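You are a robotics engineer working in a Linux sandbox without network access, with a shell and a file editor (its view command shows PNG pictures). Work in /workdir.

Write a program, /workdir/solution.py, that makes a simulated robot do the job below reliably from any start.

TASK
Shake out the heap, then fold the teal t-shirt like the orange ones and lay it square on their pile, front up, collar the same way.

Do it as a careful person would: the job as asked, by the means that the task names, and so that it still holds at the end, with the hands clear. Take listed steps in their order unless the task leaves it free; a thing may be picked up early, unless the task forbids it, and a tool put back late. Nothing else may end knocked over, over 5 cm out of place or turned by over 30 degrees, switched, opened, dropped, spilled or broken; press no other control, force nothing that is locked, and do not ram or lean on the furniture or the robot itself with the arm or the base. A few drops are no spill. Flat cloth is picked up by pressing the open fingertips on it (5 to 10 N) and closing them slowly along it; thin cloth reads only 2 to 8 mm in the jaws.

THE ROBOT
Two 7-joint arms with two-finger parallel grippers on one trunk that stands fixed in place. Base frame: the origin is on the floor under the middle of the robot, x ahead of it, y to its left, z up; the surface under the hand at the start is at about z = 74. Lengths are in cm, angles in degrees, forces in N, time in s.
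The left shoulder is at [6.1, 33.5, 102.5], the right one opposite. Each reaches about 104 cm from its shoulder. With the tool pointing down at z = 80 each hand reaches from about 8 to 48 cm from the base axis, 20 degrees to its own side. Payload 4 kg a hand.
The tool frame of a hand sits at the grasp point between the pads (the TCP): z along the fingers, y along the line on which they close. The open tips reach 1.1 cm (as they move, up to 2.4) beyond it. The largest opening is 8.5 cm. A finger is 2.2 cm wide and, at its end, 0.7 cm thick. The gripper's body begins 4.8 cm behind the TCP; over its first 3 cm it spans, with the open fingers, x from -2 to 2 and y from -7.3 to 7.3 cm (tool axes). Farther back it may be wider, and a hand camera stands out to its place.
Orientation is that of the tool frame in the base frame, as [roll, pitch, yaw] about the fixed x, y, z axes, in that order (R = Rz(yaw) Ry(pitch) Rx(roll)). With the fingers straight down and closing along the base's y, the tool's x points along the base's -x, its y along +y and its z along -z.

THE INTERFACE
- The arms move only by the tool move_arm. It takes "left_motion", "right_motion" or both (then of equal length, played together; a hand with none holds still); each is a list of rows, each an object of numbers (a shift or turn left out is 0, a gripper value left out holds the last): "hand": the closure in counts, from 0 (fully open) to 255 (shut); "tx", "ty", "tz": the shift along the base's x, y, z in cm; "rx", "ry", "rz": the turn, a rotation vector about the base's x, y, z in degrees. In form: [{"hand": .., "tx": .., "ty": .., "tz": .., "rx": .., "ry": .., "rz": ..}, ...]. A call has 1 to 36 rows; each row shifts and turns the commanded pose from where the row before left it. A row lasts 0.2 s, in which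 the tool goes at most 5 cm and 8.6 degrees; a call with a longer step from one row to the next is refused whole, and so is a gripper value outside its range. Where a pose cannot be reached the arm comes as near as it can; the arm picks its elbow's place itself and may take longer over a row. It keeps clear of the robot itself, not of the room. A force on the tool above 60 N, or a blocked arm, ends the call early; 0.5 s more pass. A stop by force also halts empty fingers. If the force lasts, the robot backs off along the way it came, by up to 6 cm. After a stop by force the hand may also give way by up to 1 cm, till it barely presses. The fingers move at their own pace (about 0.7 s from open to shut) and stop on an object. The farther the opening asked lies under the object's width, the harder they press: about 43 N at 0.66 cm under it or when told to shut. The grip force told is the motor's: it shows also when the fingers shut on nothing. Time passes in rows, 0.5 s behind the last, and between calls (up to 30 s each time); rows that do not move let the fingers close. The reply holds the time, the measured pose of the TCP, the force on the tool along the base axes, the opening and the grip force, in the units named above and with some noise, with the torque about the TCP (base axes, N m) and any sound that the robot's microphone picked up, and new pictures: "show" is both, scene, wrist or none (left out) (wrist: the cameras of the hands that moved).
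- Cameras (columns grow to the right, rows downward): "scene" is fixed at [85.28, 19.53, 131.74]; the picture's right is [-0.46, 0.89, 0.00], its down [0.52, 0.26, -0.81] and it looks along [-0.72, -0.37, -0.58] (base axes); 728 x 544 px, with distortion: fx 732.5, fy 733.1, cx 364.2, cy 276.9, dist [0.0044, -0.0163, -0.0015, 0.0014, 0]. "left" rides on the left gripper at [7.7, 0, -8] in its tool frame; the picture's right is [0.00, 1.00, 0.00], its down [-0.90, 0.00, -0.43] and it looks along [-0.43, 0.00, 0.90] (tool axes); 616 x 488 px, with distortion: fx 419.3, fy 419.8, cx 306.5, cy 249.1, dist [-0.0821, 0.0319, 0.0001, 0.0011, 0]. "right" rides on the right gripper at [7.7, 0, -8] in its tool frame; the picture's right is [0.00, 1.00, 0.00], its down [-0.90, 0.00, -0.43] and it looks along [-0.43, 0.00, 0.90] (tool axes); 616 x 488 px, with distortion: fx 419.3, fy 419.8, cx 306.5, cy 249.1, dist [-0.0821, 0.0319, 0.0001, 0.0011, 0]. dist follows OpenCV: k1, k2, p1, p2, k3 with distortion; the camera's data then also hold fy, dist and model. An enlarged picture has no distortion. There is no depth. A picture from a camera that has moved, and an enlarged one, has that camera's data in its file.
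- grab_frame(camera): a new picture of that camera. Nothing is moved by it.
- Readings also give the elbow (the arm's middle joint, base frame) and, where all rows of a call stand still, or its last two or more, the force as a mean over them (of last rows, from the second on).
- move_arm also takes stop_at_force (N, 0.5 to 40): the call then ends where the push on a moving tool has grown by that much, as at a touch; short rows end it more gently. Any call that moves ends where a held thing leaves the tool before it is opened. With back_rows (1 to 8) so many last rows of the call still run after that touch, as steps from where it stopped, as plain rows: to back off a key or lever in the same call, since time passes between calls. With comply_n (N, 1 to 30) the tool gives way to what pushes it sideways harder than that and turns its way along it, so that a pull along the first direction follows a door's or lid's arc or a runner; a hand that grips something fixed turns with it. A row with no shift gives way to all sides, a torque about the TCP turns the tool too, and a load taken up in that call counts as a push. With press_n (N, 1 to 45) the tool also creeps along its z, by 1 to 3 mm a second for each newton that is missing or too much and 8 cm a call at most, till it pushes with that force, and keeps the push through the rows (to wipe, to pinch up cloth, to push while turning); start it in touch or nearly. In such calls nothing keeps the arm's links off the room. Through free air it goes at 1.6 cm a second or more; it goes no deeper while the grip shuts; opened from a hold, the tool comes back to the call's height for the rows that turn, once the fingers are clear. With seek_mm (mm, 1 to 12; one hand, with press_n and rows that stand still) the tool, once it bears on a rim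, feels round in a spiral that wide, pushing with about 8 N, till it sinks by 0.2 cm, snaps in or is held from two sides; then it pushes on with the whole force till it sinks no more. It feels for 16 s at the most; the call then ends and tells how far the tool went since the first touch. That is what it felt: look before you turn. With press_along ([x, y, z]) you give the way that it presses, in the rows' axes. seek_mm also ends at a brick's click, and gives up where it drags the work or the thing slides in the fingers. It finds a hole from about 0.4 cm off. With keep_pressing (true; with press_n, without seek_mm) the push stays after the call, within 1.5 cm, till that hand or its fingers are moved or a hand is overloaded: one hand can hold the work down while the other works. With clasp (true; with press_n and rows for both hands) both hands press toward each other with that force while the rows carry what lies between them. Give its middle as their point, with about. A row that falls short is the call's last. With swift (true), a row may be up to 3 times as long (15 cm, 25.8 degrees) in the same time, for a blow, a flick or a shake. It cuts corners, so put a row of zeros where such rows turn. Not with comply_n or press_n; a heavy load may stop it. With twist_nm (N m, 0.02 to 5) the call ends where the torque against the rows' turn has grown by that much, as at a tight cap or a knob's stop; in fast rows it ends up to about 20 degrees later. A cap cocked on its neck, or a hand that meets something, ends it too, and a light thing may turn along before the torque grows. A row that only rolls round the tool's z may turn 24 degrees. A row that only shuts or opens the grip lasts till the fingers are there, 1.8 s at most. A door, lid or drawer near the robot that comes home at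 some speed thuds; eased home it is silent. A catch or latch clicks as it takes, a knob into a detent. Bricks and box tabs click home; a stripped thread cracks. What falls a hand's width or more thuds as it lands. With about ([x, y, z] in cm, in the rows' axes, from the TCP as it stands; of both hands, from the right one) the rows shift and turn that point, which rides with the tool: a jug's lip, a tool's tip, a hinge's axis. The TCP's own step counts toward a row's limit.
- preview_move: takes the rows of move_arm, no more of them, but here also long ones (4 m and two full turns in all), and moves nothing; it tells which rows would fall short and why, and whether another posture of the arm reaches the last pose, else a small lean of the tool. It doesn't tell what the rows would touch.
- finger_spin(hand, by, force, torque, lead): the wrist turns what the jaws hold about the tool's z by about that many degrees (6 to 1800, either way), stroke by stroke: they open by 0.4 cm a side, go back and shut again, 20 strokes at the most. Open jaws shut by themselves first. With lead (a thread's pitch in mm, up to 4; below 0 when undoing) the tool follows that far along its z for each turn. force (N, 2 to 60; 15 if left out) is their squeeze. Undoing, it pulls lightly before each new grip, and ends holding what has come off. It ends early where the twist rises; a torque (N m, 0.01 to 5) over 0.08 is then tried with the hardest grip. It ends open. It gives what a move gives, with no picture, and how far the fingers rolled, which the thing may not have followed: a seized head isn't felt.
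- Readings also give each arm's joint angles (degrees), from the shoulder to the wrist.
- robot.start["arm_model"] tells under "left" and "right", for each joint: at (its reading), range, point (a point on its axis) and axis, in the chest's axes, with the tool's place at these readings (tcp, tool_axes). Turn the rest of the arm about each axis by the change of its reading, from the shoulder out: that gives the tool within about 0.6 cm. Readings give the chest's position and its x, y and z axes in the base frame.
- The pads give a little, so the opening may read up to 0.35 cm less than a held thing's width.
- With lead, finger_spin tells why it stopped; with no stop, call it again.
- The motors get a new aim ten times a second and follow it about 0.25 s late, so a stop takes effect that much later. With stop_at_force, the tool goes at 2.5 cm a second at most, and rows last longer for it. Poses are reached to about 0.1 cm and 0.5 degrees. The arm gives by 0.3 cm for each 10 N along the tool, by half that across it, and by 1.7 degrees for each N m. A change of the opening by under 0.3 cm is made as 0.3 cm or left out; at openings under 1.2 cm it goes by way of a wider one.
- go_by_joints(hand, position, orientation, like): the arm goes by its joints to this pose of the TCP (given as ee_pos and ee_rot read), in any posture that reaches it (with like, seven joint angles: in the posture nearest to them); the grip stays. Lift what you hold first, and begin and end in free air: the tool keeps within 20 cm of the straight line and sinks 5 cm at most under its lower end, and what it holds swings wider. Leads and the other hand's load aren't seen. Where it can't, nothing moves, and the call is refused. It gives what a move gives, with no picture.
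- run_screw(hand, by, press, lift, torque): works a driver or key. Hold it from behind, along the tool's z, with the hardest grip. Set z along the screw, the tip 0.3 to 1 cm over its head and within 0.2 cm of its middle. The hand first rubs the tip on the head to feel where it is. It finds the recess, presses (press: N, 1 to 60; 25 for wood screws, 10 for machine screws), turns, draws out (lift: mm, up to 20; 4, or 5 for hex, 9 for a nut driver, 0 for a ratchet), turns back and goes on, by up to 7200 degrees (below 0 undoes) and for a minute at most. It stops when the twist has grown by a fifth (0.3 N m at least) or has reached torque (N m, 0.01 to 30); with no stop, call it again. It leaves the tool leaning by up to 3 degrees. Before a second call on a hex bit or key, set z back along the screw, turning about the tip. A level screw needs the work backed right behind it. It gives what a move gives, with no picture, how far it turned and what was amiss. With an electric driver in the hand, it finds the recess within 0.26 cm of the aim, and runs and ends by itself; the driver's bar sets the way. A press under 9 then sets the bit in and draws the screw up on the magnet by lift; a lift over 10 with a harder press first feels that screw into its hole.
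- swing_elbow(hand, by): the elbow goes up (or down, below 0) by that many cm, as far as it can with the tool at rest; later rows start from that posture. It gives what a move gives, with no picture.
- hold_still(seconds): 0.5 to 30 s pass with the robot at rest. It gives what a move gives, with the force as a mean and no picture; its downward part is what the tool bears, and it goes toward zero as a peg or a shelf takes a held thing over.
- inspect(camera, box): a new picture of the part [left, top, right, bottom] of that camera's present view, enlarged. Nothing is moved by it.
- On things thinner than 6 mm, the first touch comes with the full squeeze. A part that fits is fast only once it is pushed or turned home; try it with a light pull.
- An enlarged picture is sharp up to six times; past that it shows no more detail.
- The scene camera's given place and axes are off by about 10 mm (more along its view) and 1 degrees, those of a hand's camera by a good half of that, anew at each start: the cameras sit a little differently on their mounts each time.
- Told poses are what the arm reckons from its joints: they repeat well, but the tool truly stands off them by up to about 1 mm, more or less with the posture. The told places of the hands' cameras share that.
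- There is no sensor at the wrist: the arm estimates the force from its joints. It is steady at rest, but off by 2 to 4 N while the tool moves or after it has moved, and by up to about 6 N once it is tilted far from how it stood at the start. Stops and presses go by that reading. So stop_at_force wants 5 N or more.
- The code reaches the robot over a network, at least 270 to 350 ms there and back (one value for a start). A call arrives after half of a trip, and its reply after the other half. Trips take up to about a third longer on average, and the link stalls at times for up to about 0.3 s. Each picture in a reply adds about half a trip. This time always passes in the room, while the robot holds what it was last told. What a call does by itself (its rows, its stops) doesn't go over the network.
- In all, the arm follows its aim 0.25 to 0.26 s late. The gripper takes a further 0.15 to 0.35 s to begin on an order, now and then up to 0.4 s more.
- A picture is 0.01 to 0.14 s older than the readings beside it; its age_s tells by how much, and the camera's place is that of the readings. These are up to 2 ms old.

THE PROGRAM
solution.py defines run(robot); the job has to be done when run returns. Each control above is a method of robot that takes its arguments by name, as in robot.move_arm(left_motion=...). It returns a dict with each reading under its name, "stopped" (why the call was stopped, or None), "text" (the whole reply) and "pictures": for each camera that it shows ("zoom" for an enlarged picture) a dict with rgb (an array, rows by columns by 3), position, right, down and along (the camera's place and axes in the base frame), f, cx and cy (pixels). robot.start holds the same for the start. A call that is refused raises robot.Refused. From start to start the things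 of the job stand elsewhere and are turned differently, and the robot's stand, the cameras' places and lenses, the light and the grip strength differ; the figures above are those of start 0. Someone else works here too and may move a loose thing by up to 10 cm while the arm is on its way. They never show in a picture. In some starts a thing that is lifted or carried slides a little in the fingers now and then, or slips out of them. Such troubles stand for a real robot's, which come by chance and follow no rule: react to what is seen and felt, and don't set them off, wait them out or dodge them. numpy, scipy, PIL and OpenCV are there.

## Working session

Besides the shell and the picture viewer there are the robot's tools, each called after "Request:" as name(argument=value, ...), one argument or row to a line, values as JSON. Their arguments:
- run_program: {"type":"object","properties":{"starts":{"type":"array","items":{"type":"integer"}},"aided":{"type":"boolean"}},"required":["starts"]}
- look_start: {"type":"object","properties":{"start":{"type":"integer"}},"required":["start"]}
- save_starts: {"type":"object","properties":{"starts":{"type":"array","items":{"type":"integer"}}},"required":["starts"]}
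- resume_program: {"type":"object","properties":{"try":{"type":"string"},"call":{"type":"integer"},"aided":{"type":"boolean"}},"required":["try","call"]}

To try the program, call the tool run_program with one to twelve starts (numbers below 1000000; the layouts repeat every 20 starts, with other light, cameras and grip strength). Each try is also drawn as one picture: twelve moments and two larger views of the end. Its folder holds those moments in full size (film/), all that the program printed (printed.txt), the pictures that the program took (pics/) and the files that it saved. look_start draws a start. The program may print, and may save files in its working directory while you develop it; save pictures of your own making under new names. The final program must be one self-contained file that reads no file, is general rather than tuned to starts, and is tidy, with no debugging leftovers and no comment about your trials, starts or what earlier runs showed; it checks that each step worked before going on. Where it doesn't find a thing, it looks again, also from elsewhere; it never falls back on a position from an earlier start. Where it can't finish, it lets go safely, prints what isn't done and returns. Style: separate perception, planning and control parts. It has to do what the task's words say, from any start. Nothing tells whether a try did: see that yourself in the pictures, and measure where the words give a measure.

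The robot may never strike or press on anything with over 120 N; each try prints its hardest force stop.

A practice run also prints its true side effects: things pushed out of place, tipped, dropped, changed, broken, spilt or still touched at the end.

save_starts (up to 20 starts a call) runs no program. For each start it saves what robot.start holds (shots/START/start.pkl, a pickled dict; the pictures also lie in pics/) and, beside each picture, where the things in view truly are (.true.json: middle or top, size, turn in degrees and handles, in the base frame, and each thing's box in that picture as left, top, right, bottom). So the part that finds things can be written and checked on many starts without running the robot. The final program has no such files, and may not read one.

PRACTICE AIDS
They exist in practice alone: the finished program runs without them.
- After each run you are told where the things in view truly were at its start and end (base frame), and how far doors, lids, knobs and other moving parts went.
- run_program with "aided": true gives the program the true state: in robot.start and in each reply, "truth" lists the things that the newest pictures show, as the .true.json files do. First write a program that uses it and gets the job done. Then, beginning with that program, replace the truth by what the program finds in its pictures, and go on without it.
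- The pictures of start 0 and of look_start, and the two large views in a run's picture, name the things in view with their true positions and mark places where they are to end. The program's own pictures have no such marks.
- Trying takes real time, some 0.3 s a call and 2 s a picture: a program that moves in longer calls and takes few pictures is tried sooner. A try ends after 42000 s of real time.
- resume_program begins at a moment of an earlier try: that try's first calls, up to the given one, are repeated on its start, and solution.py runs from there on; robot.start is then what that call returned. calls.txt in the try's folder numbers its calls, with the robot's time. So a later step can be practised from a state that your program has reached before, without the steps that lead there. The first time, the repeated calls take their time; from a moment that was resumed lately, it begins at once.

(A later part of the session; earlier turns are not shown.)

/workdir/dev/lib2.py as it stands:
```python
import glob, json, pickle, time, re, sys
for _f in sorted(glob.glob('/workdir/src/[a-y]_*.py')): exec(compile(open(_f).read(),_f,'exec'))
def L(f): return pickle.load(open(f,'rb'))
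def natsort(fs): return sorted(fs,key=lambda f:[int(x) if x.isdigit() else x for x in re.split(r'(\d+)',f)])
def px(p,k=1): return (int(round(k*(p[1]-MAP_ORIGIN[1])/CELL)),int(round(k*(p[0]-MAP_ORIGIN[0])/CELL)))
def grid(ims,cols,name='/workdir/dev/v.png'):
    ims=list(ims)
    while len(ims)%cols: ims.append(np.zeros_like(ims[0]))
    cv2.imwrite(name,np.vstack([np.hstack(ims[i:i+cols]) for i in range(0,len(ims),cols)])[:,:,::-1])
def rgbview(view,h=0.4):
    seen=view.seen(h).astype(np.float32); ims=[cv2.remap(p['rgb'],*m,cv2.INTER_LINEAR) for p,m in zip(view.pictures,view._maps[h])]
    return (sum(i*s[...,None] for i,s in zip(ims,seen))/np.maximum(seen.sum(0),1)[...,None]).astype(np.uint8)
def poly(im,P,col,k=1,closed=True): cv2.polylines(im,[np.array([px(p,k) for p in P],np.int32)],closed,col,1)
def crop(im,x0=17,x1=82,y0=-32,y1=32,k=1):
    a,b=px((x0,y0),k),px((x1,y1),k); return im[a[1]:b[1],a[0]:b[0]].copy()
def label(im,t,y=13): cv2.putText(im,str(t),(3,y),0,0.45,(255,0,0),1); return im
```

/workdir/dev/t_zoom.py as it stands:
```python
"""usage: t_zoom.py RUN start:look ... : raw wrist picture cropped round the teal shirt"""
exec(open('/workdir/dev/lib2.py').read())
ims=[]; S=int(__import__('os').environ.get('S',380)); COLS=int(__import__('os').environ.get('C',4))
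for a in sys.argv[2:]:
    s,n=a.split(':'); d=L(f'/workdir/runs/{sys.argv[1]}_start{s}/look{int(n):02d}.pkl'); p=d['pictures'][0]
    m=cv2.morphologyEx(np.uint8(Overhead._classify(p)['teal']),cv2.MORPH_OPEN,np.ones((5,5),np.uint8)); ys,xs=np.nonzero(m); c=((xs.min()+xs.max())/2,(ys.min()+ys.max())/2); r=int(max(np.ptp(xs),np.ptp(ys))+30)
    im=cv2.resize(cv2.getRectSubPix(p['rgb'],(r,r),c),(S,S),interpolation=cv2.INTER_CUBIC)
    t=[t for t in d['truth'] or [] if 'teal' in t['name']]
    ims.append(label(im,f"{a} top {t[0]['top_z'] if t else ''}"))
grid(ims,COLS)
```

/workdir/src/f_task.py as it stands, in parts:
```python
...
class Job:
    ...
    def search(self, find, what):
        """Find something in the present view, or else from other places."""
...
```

View /workdir/dev/v.png

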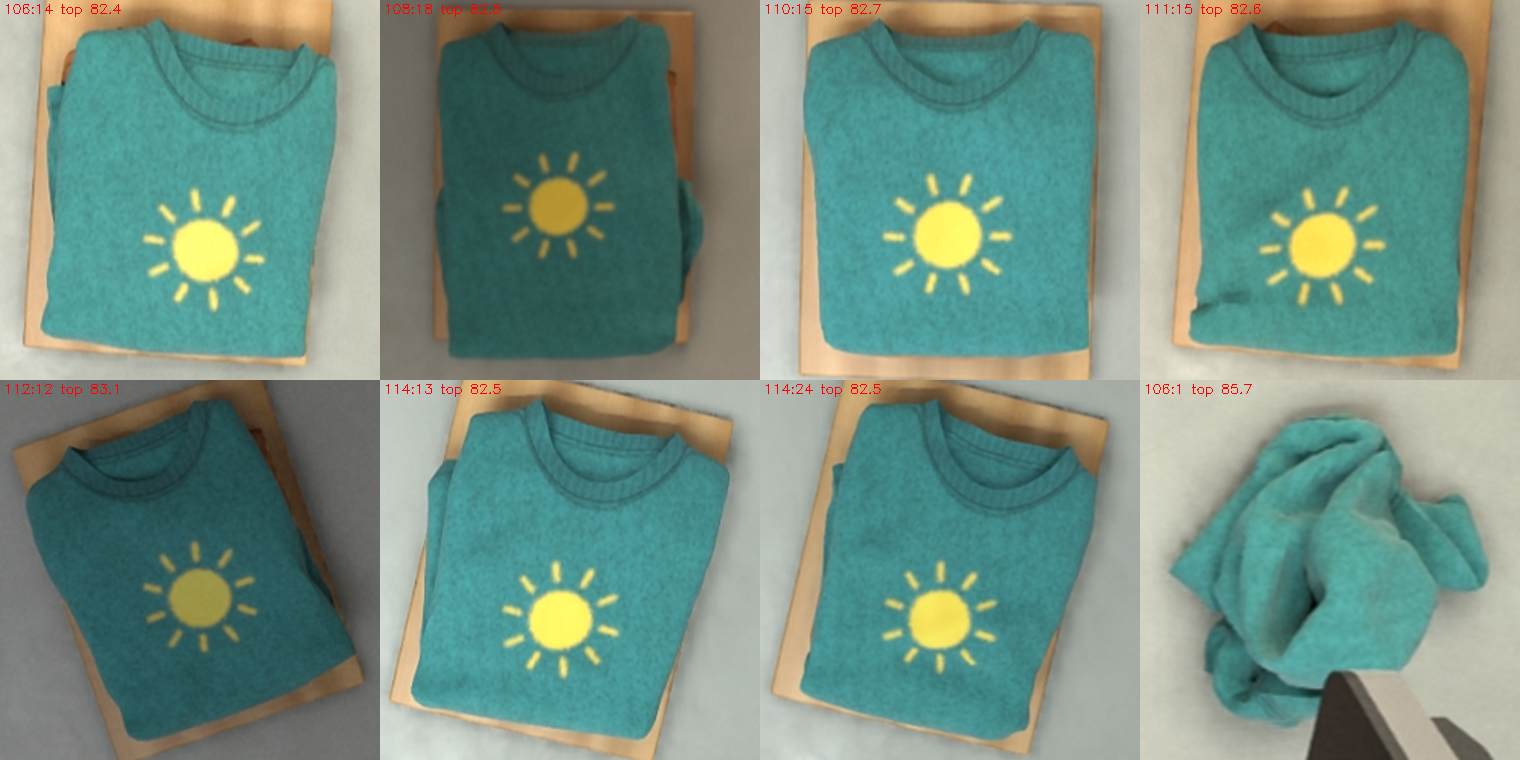

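```bash
cd /workdir && python - <<'E'
exec(open('/workdir/dev/lib2.py').read())
for s,n in ((106,14),(108,18),(110,15),(111,15),(112,12),(114,13),(114,24)):
    d=L(f'/workdir/runs/021_start{s}/look{n:02d}.pkl')
    print(s,n)
    for t in d['truth']:
        if 'teal' in t['name'] or 'orange' in t['name']: print('  ',{k:v for k,v in t.items() if k!='box'})
E
K=0.72 C=6 python dev/looks.py 021 108:12-18 106:8-14 114:7-13
```

```text
106 14
   {'name': 'teal t-shirt', 'centre': [35.1, 25.7, 80.5], 'corners': [[24.9, 17.3, 81.1], [45.4, 15.5, 79.7], [46.7, 33.2, 80.0], [26.5, 35.7, 80.7]], 'top_z': 82.4, 'own_corners': [[43.7, 30.7, 79.8], [44.2, 21.6, 79.5], [36.7, 21.0, 80.7], [36.5, 25.6, 80.5]], 'lies_open': 0.29, 'neck': [46.3, 22.5, 79.2]}
   {'name': 'folded orange t-shirt', 'centre': [35.8, 25.8, 78.0], 'size': [18.9, 22.9, 2.1], 'yaw': -92.0, 'tilt': 0, 'foot_top_z': [77.0, 79.0]}
   {'name': 'folded orange t-shirt', 'centre': [36.4, 26.4, 75.9], 'size': [18.9, 22.9, 2.1], 'yaw': -95.0, 'tilt': 0, 'foot_top_z': [74.9, 77.0]}
108 18
   {'name': 'teal t-shirt', 'centre': [44.8, 36.7, 80.2], 'corners': [[33.7, 45.2, 80.7], [34.7, 28.3, 81.4], [59.2, 28.7, 79.9], [58.0, 46.3, 78.7]], 'top_z': 82.5, 'own_corners': [[46.3, 41.8, 80.5], [47.2, 27.3, 79.9], [49.5, 32.6, 79.1], [49.1, 36.3, 80.0]], 'lies_open': 0.34, 'neck': [59.0, 36.3, 78.0]}
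   {'name': 'folded orange t-shirt', 'centre': [46.9, 36.2, 78.0], 'size': [18.9, 22.9, 2.1], 'yaw': -90.0, 'tilt': 0, 'foot_top_z': [77.0, 79.0]}
   {'name': 'folded orange t-shirt', 'centre': [47.5, 36.8, 75.9], 'size': [18.9, 22.9, 2.1], 'yaw': -93.0, 'tilt': 0, 'foot_top_z': [74.9, 77.0]}
110 15
   {'name': 'teal t-shirt', 'centre': [39.1, 36.1, 80.5], 'corners': [[29.2, 44.4, 80.3], [29.1, 27.0, 81.1], [49.7, 26.4, 79.2], [49.5, 45.8, 79.4]], 'top_z': 82.7, 'own_corners': [[47.4, 40.3, 79.9], [47.1, 31.7, 79.7], [42.4, 30.9, 80.7], [40.6, 42.3, 80.7]], 'lies_open': 0.29, 'neck': [50.3, 36.0, 77.9]}
   {'name': 'folded orange t-shirt', 'centre': [38.4, 35.9, 78.0], 'size': [18.9, 22.9, 2.1], 'yaw': -91.0, 'tilt': 0, 'foot_top_z': [77.0, 79.0]}
   {'name': 'folded orange t-shirt', 'centre': [39.0, 36.5, 75.9], 'size': [18.9, 22.9, 2.1], 'yaw': -93.0, 'tilt': 0, 'foot_top_z': [74.9, 77.0]}
111 15
   {'name': 'teal t-shirt', 'centre': [36.5, 37.4, 80.4], 'corners': [[26.7, 28.6, 80.8], [47.7, 28.7, 79.4], [47.6, 45.4, 80.1], [28.1, 46.9, 81.3]], 'top_z': 82.6, 'own_corners': [[45.8, 40.7, 79.6], [44.9, 33.8, 80.0], [38.1, 33.4, 80.0], [36.1, 41.1, 80.0]], 'lies_open': 0.28, 'neck': [48.3, 37.4, 79.2]}
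   {'name': 'folded orange t-shirt', 'centre': [37.7, 36.9, 78.0], 'size': [18.9, 22.9, 2.1], 'yaw': -93.0, 'tilt': 0, 'foot_top_z': [77.0, 79.0]}
   {'name': 'folded orange t-shirt', 'centre': [38.3, 37.5, 75.9], 'size': [18.9, 22.9, 2.1], 'yaw': -96.0, 'tilt': 0, 'foot_top_z': [74.9, 77.0]}
112 12
   {'name': 'teal t-shirt', 'centre': [44.3, 36.5, 80.6], 'corners': [[32.4, 41.0, 81.0], [38.8, 24.0, 80.6], [58.3, 33.5, 79.0], [50.9, 49.7, 78.7]], 'top_z': 83.1, 'own_corners': [[48.8, 44.7, 80.0], [52.1, 32.8, 79.2], [49.0, 33.7, 81.6], [46.8, 39.7, 80.5]], 'lies_open': 0.29, 'neck': [55.8, 41.0, 78.8]}
   {'name': 'folded orange t-shirt', 'centre': [45.0, 36.3, 78.0], 'size': [18.9, 22.9, 2.1], 'yaw': -70.0, 'tilt': 0, 'foot_top_z': [77.0, 79.0]}
   {'name': 'folded orange t-shirt', 'centre': [45.3, 37.1, 75.9], 'size': [18.9, 22.9, 2.1], 'yaw': -73.0, 'tilt': 0, 'foot_top_z': [74.9, 77.0]}
114 13
   {'name': 'teal t-shirt', 'centre': [38.9, 36.6, 80.5], 'corners': [[27.6, 30.8, 80.7], [47.0, 24.0, 79.1], [51.2, 43.2, 79.6], [30.8, 47.1, 80.9]], 'top_z': 82.5, 'own_corners': [[48.2, 41.8, 79.6], [45.7, 28.9, 79.6], [43.3, 33.8, 80.2], [41.5, 39.7, 80.9]], 'lies_open': 0.3, 'neck': [50.2, 33.2, 79.1]}
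   {'name': 'folded orange t-shirt', 'centre': [39.3, 36.3, 78.0], 'size': [18.9, 22.9, 2.1], 'yaw': -102.0, 'tilt': 0, 'foot_top_z': [77.0, 79.0]}
   {'name': 'folded orange t-shirt', 'centre': [40.0, 36.8, 75.9], 'size': [18.9, 22.9, 2.1], 'yaw': -105.0, 'tilt': 0, 'foot_top_z': [74.9, 77.0]}
114 24
   {'name': 'teal t-shirt', 'centre': [38.4, 36.5, 80.5], 'corners': [[27.0, 31.7, 80.3], [46.3, 24.7, 79.5], [51.9, 41.8, 80.0], [30.9, 46.9, 81.1]], 'top_z': 82.5, 'own_corners': [[47.9, 39.0, 79.5], [44.9, 28.7, 80.2], [39.7, 34.0, 80.7], [43.7, 38.6, 80.6]], 'lies_open': 0.29, 'neck': [49.6, 32.1, 79.2]}
   {'name': 'folded orange t-shirt', 'centre': [39.3, 36.3, 78.0], 'size': [18.9, 22.9, 2.1], 'yaw': -102.0, 'tilt': 0, 'foot_top_z': [77.0, 79.0]}
   {'name': 'folded orange t-shirt', 'centre': [40.0, 36.8, 75.9], 'size': [18.9, 22.9, 2.1], 'yaw': -105.0, 'tilt': 0, 'foot_top_z': [74.9, 77.0]}
```

View /workdir/dev/v.png

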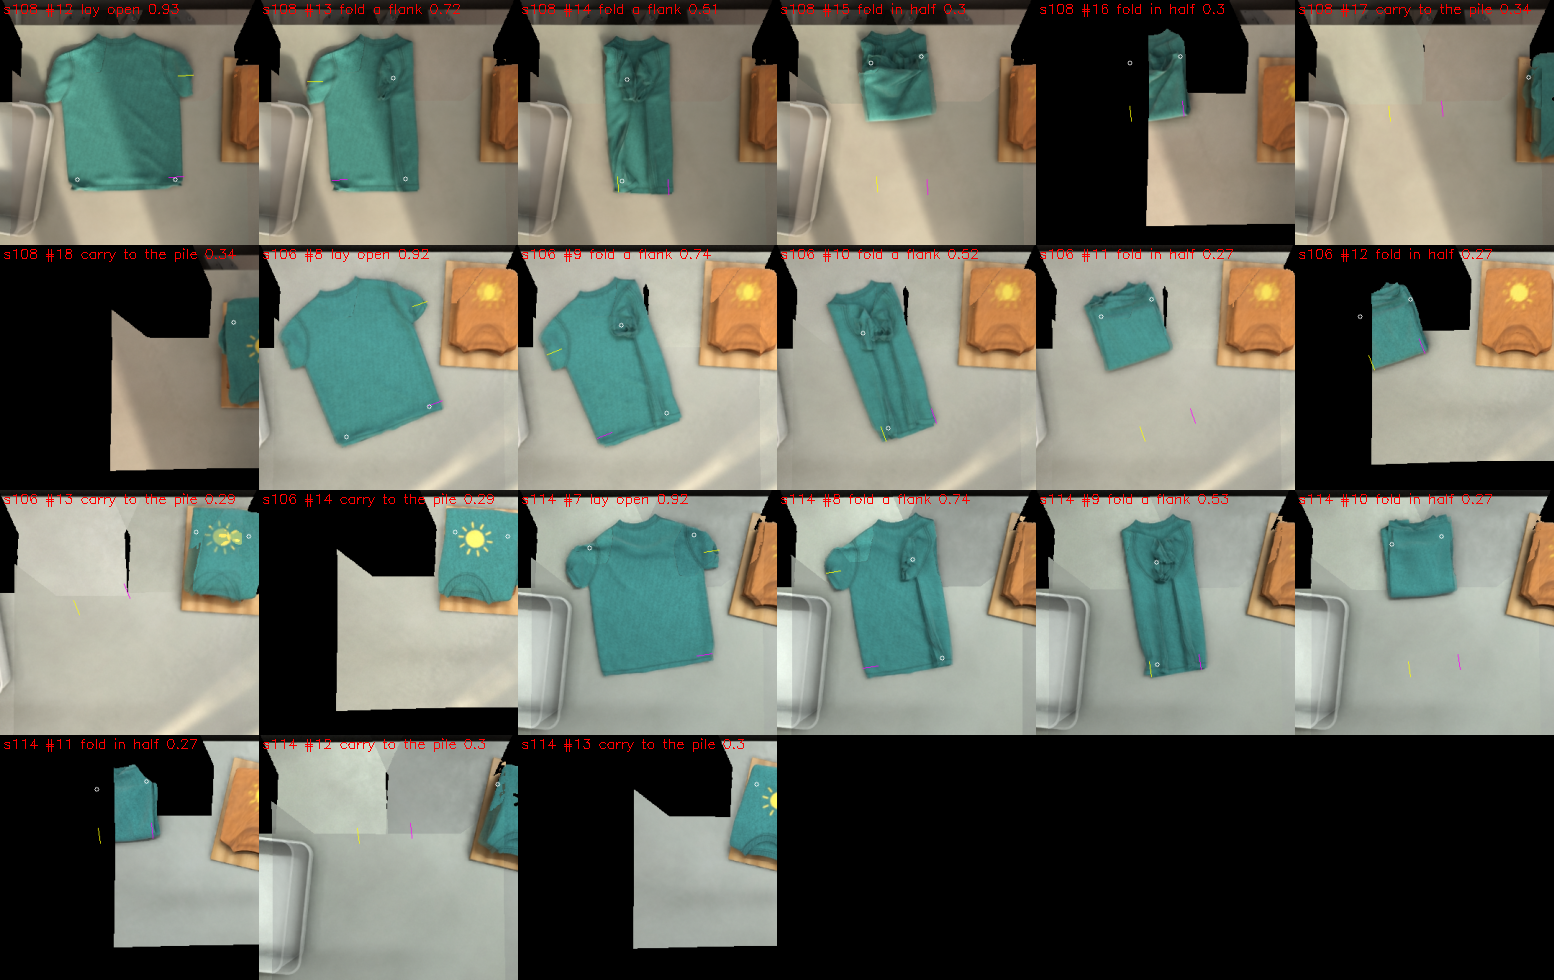

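```bash
cd /workdir && python dev/t_zoom.py 021 108:14 108:15 108:16 106:8 106:9 106:10 106:11 114:10; grep -n -A14 "DO fold in half" runs/021_start108/printed.txt | cut -c1-330 | head -30;  grep -n -A10 "DO fold in half" runs/021_start110/printed.txt | cut -c1-330 | head -30
```

```text
148:DO fold in half {'left': ([68.8, 5.8, 76.3, 92.9, 0.0, 0.0], [32.7, 3.9, 79.7, 92.9, 0.0, 0.0]), 'right': ([68.1, -8.3, 76.3, -87.0, 0.0, 0.0], [34.4, -10.0, 79.7, -87.0, 0.0, 0.0])}
149-   t=436.1 real=6683 n=24 {} None | l [68.7, 5.8, 77.7] F[0.5, 1.1, 3.2] w4.84 g0.1 q7=-112.0 el[41, 16, 119] | r [68.1, -8.1, 77.5] F[1.7, -0.7, 1.1] w4.84 g0.0 q7=-104.5 el[40, -17, 121] |
150-   t=438.8 real=6721 n=3 {'press_n': 7.0} None | l [68.8, 5.8, 77.1] F[1.1, 0.9, 6.0] w0.2 g19.7 q7=-112.0 el[41, 16, 119] | r [68.1, -8.1, 76.8] F[-1.0, -1.0, 6.9] w0.24 g19.1 q7=-104.4 el[41, -17, 120] |
151-   t=442.1 real=6779 n=12 {'show': 'scene'} None | l [32.6, 4.0, 79.6] F[2.0, 0.3, 3.0] w0.16 g19.8 q7=-129.7 el[20, 14, 138] | r [34.3, -10.1, 79.3] F[1.4, 0.0, -1.1] w0.24 g19.4 q7=-115.2 el[22, -18, 138] |
152-   t=443.9 real=6807 n=1 {} None | l [32.6, 4.0, 79.6] F[1.6, 0.7, 3.1] w2.96 g0.2 q7=-129.6 el[20, 14, 138] | r [34.3, -10.1, 79.4] F[1.0, 0.2, -1.0] w3.04 g0.1 q7=-115.1 el[22, -18, 138] |
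153-   t=446.1 real=6839 n=6 {} None | l [29.7, 3.8, 91.7] F[-0.4, 0.5, 1.3] w2.96 g0.0 q7=-138.3 el[13, 22, 142] | r [31.4, -10.2, 91.6] F[0.0, -0.1, -0.5] w3.04 g0.1 q7=-123.8 el[13, -25, 143] |
154-STEP half_folds True
155-   t=450.2 real=6843 n=15 {'show': 'wrist'} None | l [47.0, 15.0, 125.9] F[-0.4, -0.7, 0.6] w8.53 g0.0 q7=-29.8 el[9, 31, 144] | r [47.1, -15.0, 126.0] F[-0.3, -0.7, 1.2] w8.53 g0.1 q7=-29.7 el[9, -31, 144] |
156-LOOK 15 t 450.2 active 338 {'centre': [39.6, -2.9, 75.4], 'corners': [[26.7, 4.9, 75.1], [27.8, -12.3, 74.5], [50.4, -10.8, 76.0], [48.5, 7.0, 75.9]], 'top_z': 79.3, 'own_corners': [[33.7, -1.5, 76.7], [33.7, -11.2, 77.4], [38.7, -8.3, 75.9], [37.0, -0.4, 75.7]], 'lies_open': 0.3, 'neck': [26.4, -4.7, 74.3]}
157-   packet [37.8 -3. ] -174.5 [24.7 18.4] fill 0.93
158-   t=457.7 real=6852 n=7 {'show': 'wrist'} None | l [43.6, 36.0, 117.0] F[1.2, 0.1, 0.8] w8.53 g0.1 q7=3.3 el[-1, 35, 144] | r [47.0, -15.0, 126.0] F[1.5, -0.4, 1.5] w8.53 g0.1 q7=-31.5 el[9, -32, 144] |
159-LOOK 16 t 457.7 active 338 {'centre': [39.6, -2.9, 75.4], 'corners': [[26.7, 4.9, 75.1], [27.8, -12.3, 74.5], [50.4, -10.8, 76.0], [48.5, 7.0, 75.9]], 'top_z': 79.3, 'own_corners': [[33.7, -1.5, 76.7], [33.7, -11.2, 77.4], [38.7, -8.3, 75.9], [37.0, -0.4, 75.7]], 'lies_open': 0.3, 'neck': [26.4, -4.7, 74.3]}
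160-DO carry to the pile {'right': ([48.6, -9.8, 76.2, 95.5, -1.9, 19.9], [38.4, 28.7, 83.0, 90.0, 0.0, 20.0]), 'left': ([47.1, 4.9, 76.3, 95.5, 0.0, 0.0], [38.3, 43.5, 83.1, 90.0, 0.0, 0.0])}
161-   t=465.0 real=6875 n=24 {} None | l [47.1, 4.9, 77.6] F[0.9, 0.5, 3.7] w4.84 g0.2 q7=-127.1 el[30, 16, 133] | r [48.4, -9.8, 77.5] F[-0.6, -0.5, 2.5] w4.84 g0.2 q7=90.3 el[36, -32, 132] |
162-   t=471.3 real=7078 n=3 {'press_n': 7.0} None | r [48.5, -9.6, 77.2] F[0.8, -0.6, 7.0] w0.76 g10.8 q7=90.5 el[36, -32, 132] | l [47.2, 4.8, 77.3] F[1.1, 0.0, 6.7] w0.88 g15.5 q7=-127.4 el[30, 16, 132] |
112:DO fold in half {'left': ([65.8, 4.4, 76.3, 90.5, 0.0, 0.0], [29.9, 4.1, 79.7, 90.5, 0.0, 0.0]), 'right': ([64.9, -9.6, 76.3, -89.5, 0.0, 0.0], [30.7, -9.9, 79.7, -89.5, 0.0, 0.0])}
113-   t=308.4 real=4985 n=22 {} None | l [65.9, 4.4, 77.5] F[-0.5, -1.3, 0.2] w4.85 g0.1 q7=-109.7 el[39, 15, 121] | r [64.9, -9.6, 77.5] F[0.3, -0.1, -1.4] w4.79 g0.0 q7=-103.9 el[39, -17, 124] |
114-   t=312.3 real=5105 n=3 {'press_n': 7.0} None | l [65.9, 4.3, 76.8] F[-1.6, -1.3, 6.5] w0.63 g16.7 q7=-109.8 el[39, 14, 121] | r [65.1, -9.5, 76.8] F[0.9, 0.1, 7.1] w0.63 g16.1 q7=-103.5 el[39, -17, 124] |
115-   t=315.5 real=5211 n=12 {'show': 'scene'} None | l [29.8, 4.2, 79.2] F[0.0, -3.7, -0.2] w0.59 g16.2 q7=-127.6 el[18, 14, 138] | r [30.6, -10.0, 79.1] F[1.0, 0.3, -0.6] w0.53 g25.0 q7=-119.0 el[20, -17, 139] |
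116-   t=317.1 real=5260 n=1 {} None | l [29.8, 4.2, 79.2] F[0.1, -2.9, -1.0] w3.0 g0.1 q7=-127.5 el[18, 14, 138] | r [30.5, -9.9, 79.2] F[0.5, -1.1, -0.6] w3.0 g0.0 q7=-119.1 el[20, -17, 139] |
117-   t=319.2 real=5298 n=6 {} None | l [26.8, 4.1, 91.7] F[-0.4, -1.3, -0.3] w3.0 g0.1 q7=-137.3 el[11, 22, 143] | r [27.7, -9.9, 91.7] F[0.2, 0.7, -0.5] w3.0 g0.1 q7=-130.3 el[10, -26, 144] |
118-STEP half_folds True
119-   t=322.7 real=5302 n=13 {'show': 'wrist'} None | l [47.1, 15.1, 126.0] F[-0.4, -2.3, 0.6] w8.51 g0.1 q7=-28.5 el[8, 31, 144] | r [47.1, -15.0, 126.0] F[0.4, -0.5, -1.2] w8.51 g0.2 q7=-29.1 el[8, -31, 144] |
120-LOOK 12 t 322.7 active 231 {'centre': [36.0, -3.0, 75.3], 'corners': [[27.0, 6.5, 74.5], [26.6, -13.0, 74.6], [46.0, -11.9, 75.1], [45.6, 5.8, 75.7]], 'top_z': 78.1, 'own_corners': [[25.1, -1.1, 74.5], [25.5, -5.8, 74.4], [34.2, -8.3, 75.5], [37.0, 2.4, 75.6]], 'lies_open': 0.26, 'neck': [25.1, -3.3, 74.2]}
121-   packet [35.3 -2.9] -180.0 [21.4 19.4] fill 0.91
122-   t=330.4 real=5311 n=7 {'show': 'wrist'} None | l [41.0, 35.8, 117.0] F[0.5, -1.4, 1.7] w8.51 g0.0 q7=-0.2 el[-3, 36, 143] | r [47.0, -15.0, 126.0] F[0.3, 0.3, -0.2] w8.51 g0.0 q7=-31.2 el[9, -32, 144] |
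```

View /workdir/dev/v.png

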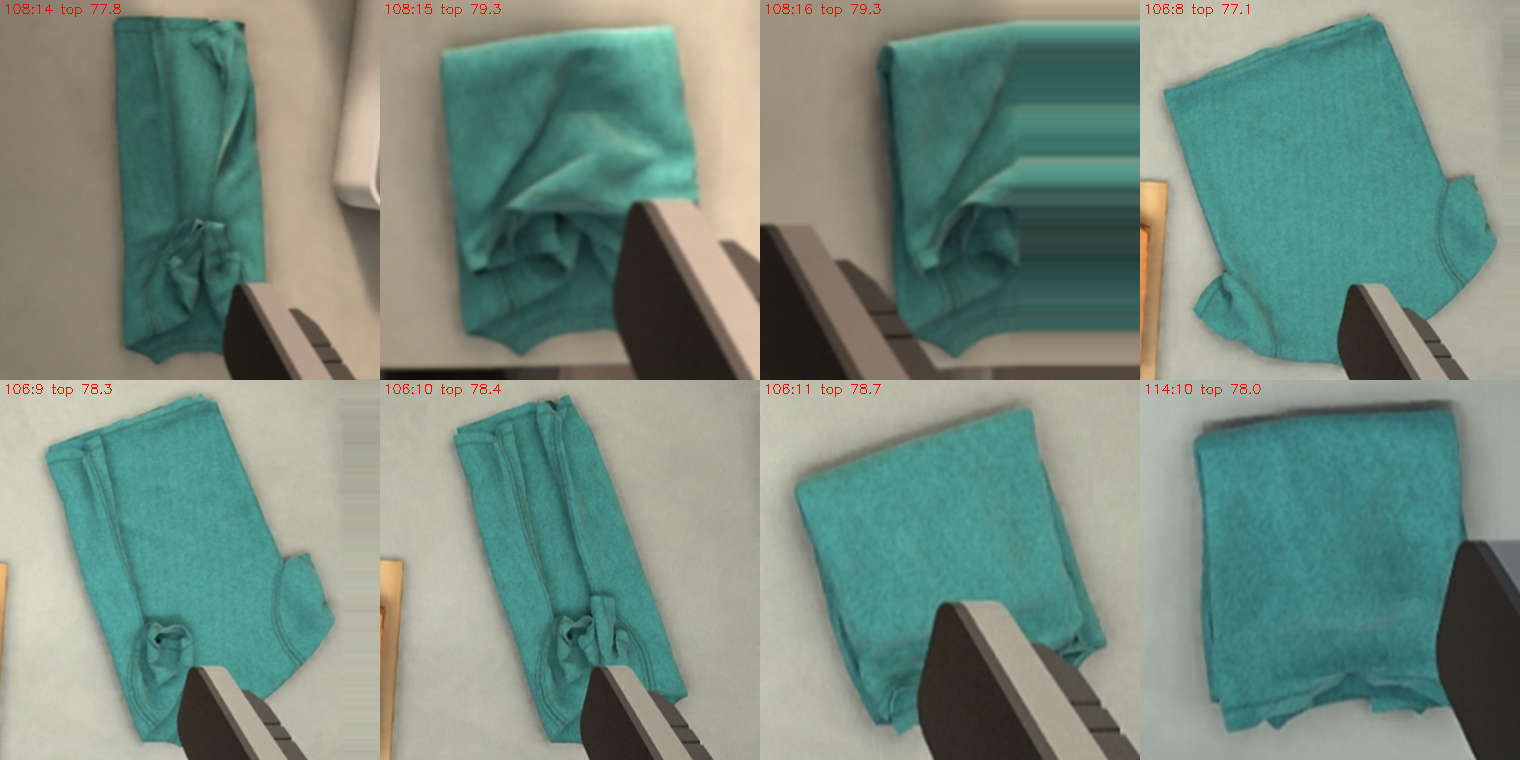

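```bash
cd /workdir && cat > dev/t_pinch.py <<'E'
import re,glob,sys
want=sys.argv[1]
for f in sorted(glob.glob('/workdir/runs/0*_start*/printed.txt')):
    run=f.split('/')[-2]
    if int(run[:3])<int(sys.argv[2]): continue
    L=open(f).read().split('\n')
    for i,l in enumerate(L):
        if l.startswith('DO '+want):
            js=[j for j in range(i+1,min(i+6,len(L))) if 'press_n' in L[j]]
            if not js: continue
            j=js[0]
            def parse(s): return {m[0]:(float(m[1]),float(m[2]),float(m[3])) for m in re.findall(r'\| ([lr]) \[[^,]+, [^,]+, ([^\]]+)\] F\[[^,]+, [^,]+, ([^\]]+)\] w([\d.-]+)',s)}
            t=lambda s: float(re.search(r't=([\d.]+)',s)[1])
            a,b=parse(L[j-1]),parse(L[j])
            c=[parse(L[k]) for k in range(j+1,min(j+5,len(L))) if L[k].startswith('   t=') and ' n=1 ' not in L[k]][:1]
            nxt=[x.strip() for x in L[j:j+14] if x.strip().startswith(('packet','strip','FINAL'))][:1]
            print(run,f'dt {t(L[j])-t(L[j-1]):.1f}',*(f"{s}: F0 {a[s][1]:5.1f} F {b[s][1]:4.1f} z {b[s][0]} w {b[s][2]:.2f}->{c[0].get(s,(0,0,0))[2] if c else 0:.2f} |" for s in sorted(b) if s in a),*[x[:70] for x in nxt])
E
python dev/t_pinch.py "fold in half" 10; echo; python dev/t_pinch.py "carry" 10; echo;  python dev/t_pinch.py "fold a flank" 15
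```

```text
012_start4 dt 6.1 l: F0   1.2 F  7.1 z 76.8 w 0.25->0.25 | r: F0  -0.8 F  7.1 z 76.7 w 0.40->0.40 | packet [41.1 -0.6] -176.4 [22.2 19.8] fill 0.92
014_start7 dt 2.5 l: F0   0.1 F  6.2 z 76.8 w 0.36->0.36 | r: F0   2.4 F  7.1 z 76.8 w 0.28->0.28 | packet [40.8  3.3] -176.7 [21.2 19.9] fill 0.91
014_start9 dt 6.3 l: F0   2.1 F  6.8 z 77.0 w 0.20->0.20 | r: F0   0.1 F  6.4 z 76.8 w 0.72->0.72 | packet [38. -1.] -176.2 [22.1 19.2] fill 0.91
015_start13 dt 4.5 l: F0   0.2 F  7.4 z 76.7 w 0.48->0.48 | r: F0  -0.3 F  6.8 z 76.9 w 0.48->0.45 | packet [39.9 -0.7] -156.0 [21.5 20. ] fill 0.91
015_start3 dt 6.2 l: F0  -0.5 F  7.8 z 76.8 w 0.48->0.48 | r: F0  -1.1 F  7.4 z 77.0 w 0.40->0.40 | packet [37.8 -6.5] -167.7 [20.9 19.7] fill 0.92
015_start4 dt 3.0 l: F0   2.1 F  6.1 z 76.8 w 0.25->0.25 | r: F0  -0.2 F  7.0 z 77.0 w 0.47->0.47 | packet [39.  -2.7] -173.9 [21.5 19.1] fill 0.94
015_start5 dt 3.3 l: F0   0.4 F  7.0 z 76.8 w 0.31->0.36 | r: F0  -1.1 F  6.6 z 76.9 w 0.52->0.52 | packet [39.3 -1. ] 176.5 [21.9 18.7] fill 0.94
021_start106 dt 6.2 l: F0   0.3 F  7.6 z 76.7 w 0.48->0.44 | r: F0  -0.2 F  6.9 z 76.8 w 0.40->0.40 | packet [ 39.2 -10.5] -159.1 [21.3 18.9] fill 0.93
021_start108 dt 2.7 l: F0   3.2 F  6.0 z 77.1 w 0.20->0.16 | r: F0   1.1 F  6.9 z 76.8 w 0.24->0.24 | packet [37.8 -3. ] -174.5 [24.7 18.4] fill 0.93
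021_start110 dt 3.9 l: F0   0.2 F  6.5 z 76.8 w 0.63->0.59 | r: F0  -1.4 F  7.1 z 76.8 w 0.63->0.53 | packet [35.3 -2.9] -180.0 [21.4 19.4] fill 0.91
021_start111 dt 4.0 l: F0  -1.1 F  7.1 z 76.8 w 0.48->0.43 | r: F0  -1.3 F  6.6 z 76.8 w 0.41->0.41 | packet [34.8 -1.7] -169.2 [21.1 18.8] fill 0.95
021_start112 dt 3.6 l: F0   0.7 F  7.1 z 76.9 w 0.43->0.43 | r: F0   1.3 F  8.3 z 76.9 w 0.41->0.41 | packet [33.1 -2.2] -165.8 [22.2 18.3] fill 0.91
021_start114 dt 3.9 l: F0   0.8 F  7.3 z 76.9 w 0.32->0.32 | r: F0  -0.5 F  6.5 z 76.8 w 0.44->0.44 | packet [35.7 -1.6] -174.1 [21.5 19.7] fill 0.92
021_start114 dt 6.2 l: F0   1.4 F  7.8 z 76.8 w 0.61->0.47 | r: F0   1.3 F  7.5 z 76.8 w 0.47->0.47 | packet [33.3 -2.5] -170.5 [22.1 18.6] fill 0.92

012_start4 dt 2.6 l: F0   3.0 F  6.8 z 77.4 w 0.72->0.68 | r: F0   0.2 F  7.1 z 77.2 w 0.65->0.60 |
014_start7 dt 3.5 l: F0   1.7 F  7.3 z 77.2 w 0.84->0.80 | r: F0   2.9 F  7.5 z 77.3 w 0.71->0.71 | FINAL True turn 4.1 size [22.3 20.4] over [ 0.4  1.2 -0.6  0.6] fill 0
014_start9 dt 2.1 l: F0   2.8 F  5.1 z 77.4 w 0.72->0.72 | r: F0  -1.6 F  7.3 z 77.1 w 0.76->0.76 | FINAL True turn -0.9 size [22.6 19.8] over [ 0.   1.  -0.2 -0. ] fill 
015_start13 dt 3.0 l: F0   0.8 F  7.7 z 77.3 w 0.81->0.72 | r: F0   1.0 F  7.3 z 77.3 w 0.93->0.84 | FINAL True turn 5.3 size [22.8 19.6] over [ 0.5  1.5 -1.1  0.4] fill 0
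015_start3 dt 3.1 l: F0   0.3 F  5.0 z 77.2 w 0.73->0.68 | r: F0  -0.4 F  6.6 z 77.3 w 0.68->0.64 | FINAL True turn 1.0 size [22.4 21.4] over [ 1.   1.2 -1.4  1.4] fill 0
015_start4 dt 2.7 l: F0   1.9 F  6.2 z 77.4 w 0.75->0.72 | r: F0  -0.5 F  7.3 z 77.2 w 0.65->0.65 | FINAL True turn -1.3 size [22.2 20.9] over [ 0.4  1.  -0.9  1. ] fill 
015_start5 dt 3.0 l: F0   1.1 F  6.3 z 77.4 w 0.60->0.57 | r: F0  -0.5 F  6.2 z 77.3 w 0.75->0.73 | FINAL False turn 3.6 size [23.1 20.8] over [ 1.3  1.9 -0.2 -0.2] fill 
021_start106 dt 6.3 l: F0   1.7 F  6.9 z 77.2 w 0.77->0.77 | r: F0   1.4 F  7.9 z 77.2 w 0.79->0.77 | FINAL True turn -1.0 size [22.6 19.8] over [ 0.1 -0.1 -0.2  1. ] fill 
021_start108 dt 6.3 l: F0   3.7 F  6.7 z 77.3 w 0.88->0.80 | r: F0   2.5 F  7.0 z 77.2 w 0.76->0.72 | FINAL False turn 2.3 size [25.8 20.5] over [0.9 0.5 2.2 1.1] fill 0.87
021_start110 dt 6.1 l: F0   2.1 F  6.8 z 77.2 w 0.76->0.73 | r: F0   0.9 F  7.8 z 77.2 w 0.82->0.76 | FINAL True turn -1.1 size [22.3 19.5] over [ 0.8  0.6 -1.3 -0.1] fill 
021_start111 dt 3.2 l: F0  -0.2 F  6.5 z 77.2 w 0.79->0.79 | r: F0  -0.1 F  7.1 z 77.3 w 0.77->0.67 | FINAL True turn 1.2 size [22.6 18.1] over [-0.2  0.  -0.1 -0.8] fill 0
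021_start112 dt 3.3 l: F0   1.0 F  7.9 z 77.2 w 0.84->0.76 | r: F0   2.4 F  7.1 z 77.2 w 0.76->0.71 | FINAL True turn 4.8 size [23.7 18.6] over [ 0.4  1.2 -0.2 -0.2] fill 0
021_start114 dt 3.5 l: F0   0.0 F  6.9 z 77.2 w 0.84->0.72 | r: F0   0.5 F  6.9 z 77.2 w 0.65->0.61 | FINAL False turn -0.0 size [23.1 20.9] over [ 0.4  1.2 -0.2  0.8] fill
021_start114 dt 6.3 l: F0  -0.3 F  6.9 z 77.1 w 0.84->0.80 | r: F0   1.1 F  6.7 z 77.0 w 0.84->0.80 | FINAL True turn -4.2 size [23.5 19.3] over [ 0.7 -0.2 -0.1  0.6] fill 

015_start13 dt 2.2 l: F0  -0.8 F  7.5 z 76.6 w 0.33->0.33 | r: F0   0.8 F  6.6 z 76.8 w 0.45->0.45 |
015_start13 dt 2.0 l: F0   0.6 F  7.1 z 76.7 w 0.39->0.39 | r: F0   0.1 F  6.4 z 76.6 w 0.48->0.45 | strip [29.2 -5.2] 23.1 len 42.3 off 0.4 hem 0.9 [19.7 19.5 19.  18.8 1
015_start2 dt 2.8 l: F0   0.0 F  7.9 z 76.9 w 0.29->0.29 | r: F0   1.4 F  6.8 z 76.8 w 0.32->0.32 |
015_start2 dt 6.2 l: F0   0.2 F  7.6 z 76.9 w 0.64->0.35 | r: F0   1.9 F  6.6 z 76.8 w 0.45->0.29 |
015_start3 dt 6.3 l: F0  -0.4 F  6.8 z 76.6 w 0.44->0.40 | r: F0   0.1 F  8.1 z 76.7 w 0.35->0.35 |
015_start3 dt 6.2 l: F0   0.2 F  7.0 z 76.9 w 0.48->0.44 | r: F0   0.3 F  6.9 z 76.8 w 0.68->0.64 | strip [28.3 -9.7] 18.1 len 43.2 off -0.4 hem 0.8 [19.  18.8 18.6 18.2 
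015_start4 dt 2.8 l: F0   1.5 F  7.4 z 76.6 w 0.35->0.35 | r: F0  -1.3 F  8.3 z 76.9 w 0.47->0.47 |
015_start4 dt 2.8 l: F0   1.3 F  7.0 z 76.7 w 0.35->0.33 | r: F0  -0.8 F  6.8 z 76.8 w 0.40->0.40 | strip [27.  -3.4] 4.9 len 42.8 off 0.3 hem 1.0 [17.9 17.8 17.7 17.8 17
015_start5 dt 4.0 l: F0   0.4 F  6.3 z 76.9 w 0.47->0.47 | r: F0   1.4 F  7.0 z 76.8 w 0.31->0.31 |
015_start5 dt 6.2 l: F0   2.1 F  7.6 z 77.0 w 0.68->0.68 | r: F0   0.3 F  6.4 z 76.6 w 0.52->0.44 | strip [28.2 -0.3] -2.1 len 42.7 off -0.8 hem 1.5 [17.8 18.  17.8 17.9 
016_start2 dt 2.8 l: F0   1.3 F  7.1 z 77.0 w 0.29->0.29 | r: F0   0.5 F  6.8 z 76.8 w 0.32->0.32 |
016_start2 dt 6.2 l: F0   1.6 F  6.1 z 77.0 w 0.35->0.35 | r: F0   0.2 F  7.2 z 76.8 w 0.35->0.35 | strip -0.0802324088549371 [16.5 16.7 16.5 16.3 16.4 16.7 16.9 17.  16.
017_start2 dt 3.2 l: F0   1.5 F  7.6 z 77.0 w 0.29->0.29 | r: F0   1.2 F  5.9 z 76.8 w 0.32->0.32 |
020_start2 dt 2.6 l: F0   1.4 F  7.6 z 76.9 w 0.24->0.24 | r: F0   2.8 F  6.2 z 76.8 w 0.29->0.29 |
020_start2 dt 2.4 l: F0  -0.5 F  6.6 z 77.0 w 0.35->0.35 | r: F0   2.6 F  7.7 z 76.8 w 0.32->0.32 | strip [31.8 -6.6] -0.6 len 43.6 off -0.3 hem 0.3 [18.4 18.2 17.6 17.8 
021_start106 dt 3.6 l: F0   1.7 F  6.3 z 76.6 w 0.29->0.29 | r: F0   0.3 F  6.9 z 76.6 w 0.40->0.40 |
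021_start106 dt 3.3 l: F0   0.3 F  7.2 z 76.8 w 0.29->0.29 | r: F0   0.2 F  6.7 z 76.7 w 0.53->0.53 | strip [ 28.4 -13.6] 19.1 len 43.2 off -1.2 hem 0.4 [18.8 18.7 18.6 18.
021_start108 dt 6.3 l: F0   2.8 F  7.0 z 76.7 w 0.36->0.36 | r: F0   0.7 F  7.3 z 76.8 w 0.60->0.60 |
021_start108 dt 6.3 l: F0   1.1 F  6.6 z 76.8 w 0.48->0.44 | r: F0   1.8 F  7.5 z 76.9 w 0.44->0.40 | strip [27.2 -3.3] 2.0 len 43.2 off -0.6 hem 0.7 [17.9 17.7 17.5 17.5 1
021_start110 dt 3.4 l: F0   1.3 F  7.1 z 76.6 w 0.36->0.36 | r: F0  -0.4 F  8.6 z 76.8 w 0.56->0.56 |
021_start110 dt 6.1 l: F0   1.6 F  6.7 z 76.9 w 0.69->0.63 | r: F0  -0.3 F  7.1 z 76.6 w 0.33->0.33 | strip [24.  -2.9] -0.1 len 43.2 off 0.2 hem 0.4 [18.7 17.6 17.8 18.  1
021_start111 dt 3.3 l: F0   0.1 F  7.7 z 76.6 w 0.31->0.31 | r: F0   1.0 F  7.8 z 76.9 w 0.53->0.53 |
021_start111 dt 6.3 l: F0   0.0 F  6.7 z 76.9 w 0.43->0.43 | r: F0   0.0 F  7.1 z 76.6 w 0.53->0.43 | strip [24.1 -2.5] 3.7 len 43.6 off 0.0 hem -0.2 [18.3 18.3 18.1 18.2 1
021_start112 dt 6.2 l: F0   1.1 F  8.2 z 76.7 w 0.36->0.36 | r: F0   1.9 F  6.5 z 76.7 w 0.69->0.64 |
021_start112 dt 3.8 l: F0   0.3 F  7.8 z 76.8 w 0.36->0.36 | r: F0   1.7 F  7.5 z 76.7 w 0.48->0.48 | strip [22.5 -4.2] 9.8 len 42.9 off -0.6 hem 0.4 [17.2 17.3 17.2 17.3 1
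021_start114 dt 6.3 l: F0   1.5 F  7.1 z 76.6 w 0.47->0.47 | r: F0  -0.3 F  7.0 z 76.9 w 0.72->0.68 |
021_start114 dt 6.2 l: F0   1.2 F  6.4 z 76.7 w 0.47->0.44 | r: F0  -2.8 F  7.3 z 76.8 w 0.61->0.36 | strip [24.7 -3.2] 8.3 len 43.3 off -0.1 hem -0.1 [19.4 19.1 18.6 18.3 
021_start114 dt 6.3 l: F0   1.6 F  6.4 z 76.6 w 0.40->0.40 | r: F0  -1.0 F  6.6 z 76.8 w 0.47->0.47 |
021_start114 dt 2.8 l: F0   1.0 F  6.4 z 76.7 w 0.40->0.40 | r: F0  -0.5 F  6.8 z 76.8 w 0.47->0.47 | strip [22.3 -4. ] 7.5 len 43.0 off -0.7 hem 0.4 [18.1 18.2 17.7 17.6 1
```

```bash
cd /workdir && ls runs/021_start110/film runs/021_start110/pics | tail -40 && python - <<'E'
import cv2,glob,numpy as np
ims=[]
for s in (106,110,111,112,114):
    fs=sorted(glob.glob(f'/workdir/runs/021_start{s}/film/*'))
    im=cv2.imread(fs[-1]); print(fs[-1],im.shape)
    b,g,r=[im[...,k].astype(int) for k in range(3)]
    m=np.uint8((g>1.3*r)&(b<1.22*g)&(b>0.72*g)&(g>22)); m=cv2.morphologyEx(m,cv2.MORPH_OPEN,np.ones((5,5),np.uint8))
    ys,xs=np.nonzero(m); c=(float(np.median(xs)),float(np.median(ys)))
    ims.append(cv2.resize(cv2.getRectSubPix(im,(250,200),c),(500,400),interpolation=cv2.INTER_CUBIC))
ims.append(ims[0]*0)
cv2.imwrite('/workdir/dev/v.png',np.vstack([np.hstack(ims[:3]),np.hstack(ims[3:])]))
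E
```

```text
095_scene.json
095_scene.png
098_left.json
098_left.png
098_right.json
098_right.png
103_scene.json
103_scene.png
106_left.json
106_left.png
106_right.json
106_right.png
111_scene.json
111_scene.png
114_left.json
114_left.png
114_right.json
114_right.png
119_scene.json
119_scene.png
122_left.json
122_left.png
122_right.json
122_right.png
125_left.json
125_left.png
125_right.json
125_right.png
130_scene.json
130_scene.png
131_scene.json
131_scene.png
134_left.json
134_left.png
134_right.json
134_right.png
136_left.json
136_left.png
136_right.json
136_right.png
numpy/_core/fromnumeric.py:3860: RuntimeWarning: Mean of empty slice.
  return _methods._mean(a, axis=axis, dtype=dtype,
numpy/_core/_methods.py:144: RuntimeWarning: invalid value encountered in scalar divide
  ret = ret.dtype.type(ret / rcount)
bash: 12176 Segmentation fault         python - <<'E'
import cv2,glob,numpy as np
ims=[]
for s in (106,110,111,112,114):
    fs=sorted(glob.glob(f'/workdir/runs/021_start{s}/film/*'))
    im=cv2.imread(fs[-1]); print(fs[-1],im.shape)
    b,g,r=[im[...,k].astype(int) for k in range(3)]
    m=np.uint8((g>1.3*r)&(b<1.22*g)&(b>0.72*g)&(g>22)); m=cv2.morphologyEx(m,cv2.MORPH_OPEN,np.ones((5,5),np.uint8))
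    ys,xs=np.nonzero(m); c=(float(np.median(xs)),float(np.median(ys)))
    ims.append(cv2.resize(cv2.getRectSubPix(im,(250,200),c),(500,400),interpolation=cv2.INTER_CUBIC))
ims.append(ims[0]*0)
cv2.imwrite('/workdir/dev/v.png',np.vstack([np.hstack(ims[:3]),np.hstack(ims[3:])]))
E
```

View /workdir/dev/v.png

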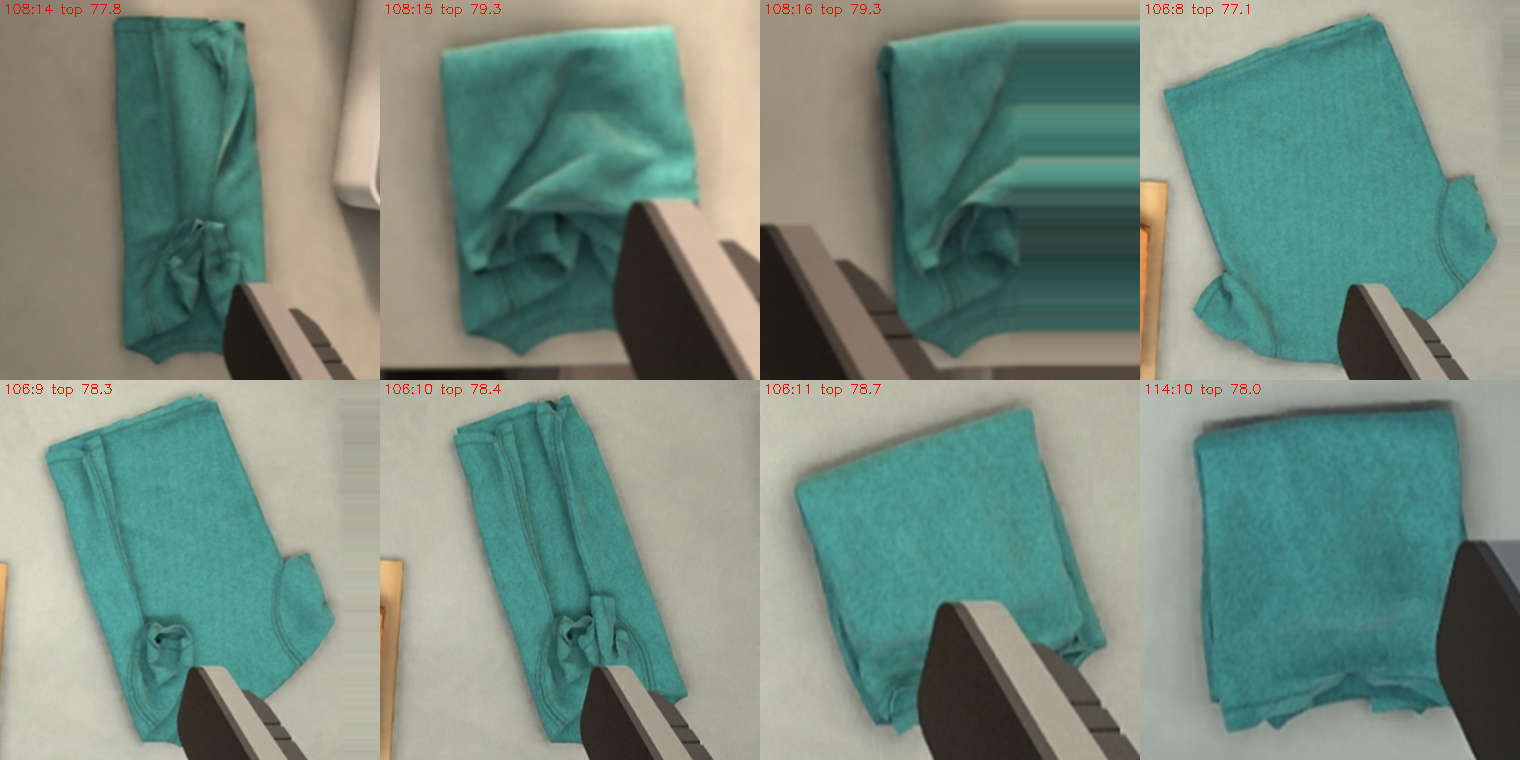

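```bash
cd /workdir && ls -la runs/021_start110/film; python -c "
import cv2;print(cv2.imread('/workdir/runs/021_start110/film.png').shape)"
```

```text
total 2064
drwxr-xr-x 2 agent agent   4096 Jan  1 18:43 .
drwxr-xr-x 4 agent agent   4096 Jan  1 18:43 ..
-rw-r--r-- 1 agent agent 194392 Jan  1  1970 00_0s.png
-rw-r--r-- 1 agent agent 152105 Jan  1  1970 01_31s.png
-rw-r--r-- 1 agent agent 166125 Jan  1  1970 02_59s.png
-rw-r--r-- 1 agent agent 180550 Jan  1  1970 03_86s.png
-rw-r--r-- 1 agent agent 159225 Jan  1  1970 04_106s.png
-rw-r--r-- 1 agent agent 185340 Jan  1  1970 05_128s.png
-rw-r--r-- 1 agent agent 158630 Jan  1  1970 06_165s.png
-rw-r--r-- 1 agent agent 158837 Jan  1  1970 07_201s.png
-rw-r--r-- 1 agent agent 164511 Jan  1  1970 08_236s.png
-rw-r--r-- 1 agent agent 222667 Jan  1  1970 09_272s.png
-rw-r--r-- 1 agent agent 179638 Jan  1  1970 10_316s.png
-rw-r--r-- 1 agent agent 158837 Jan  1  1970 11_363s.png
(1000, 1280, 3)
```

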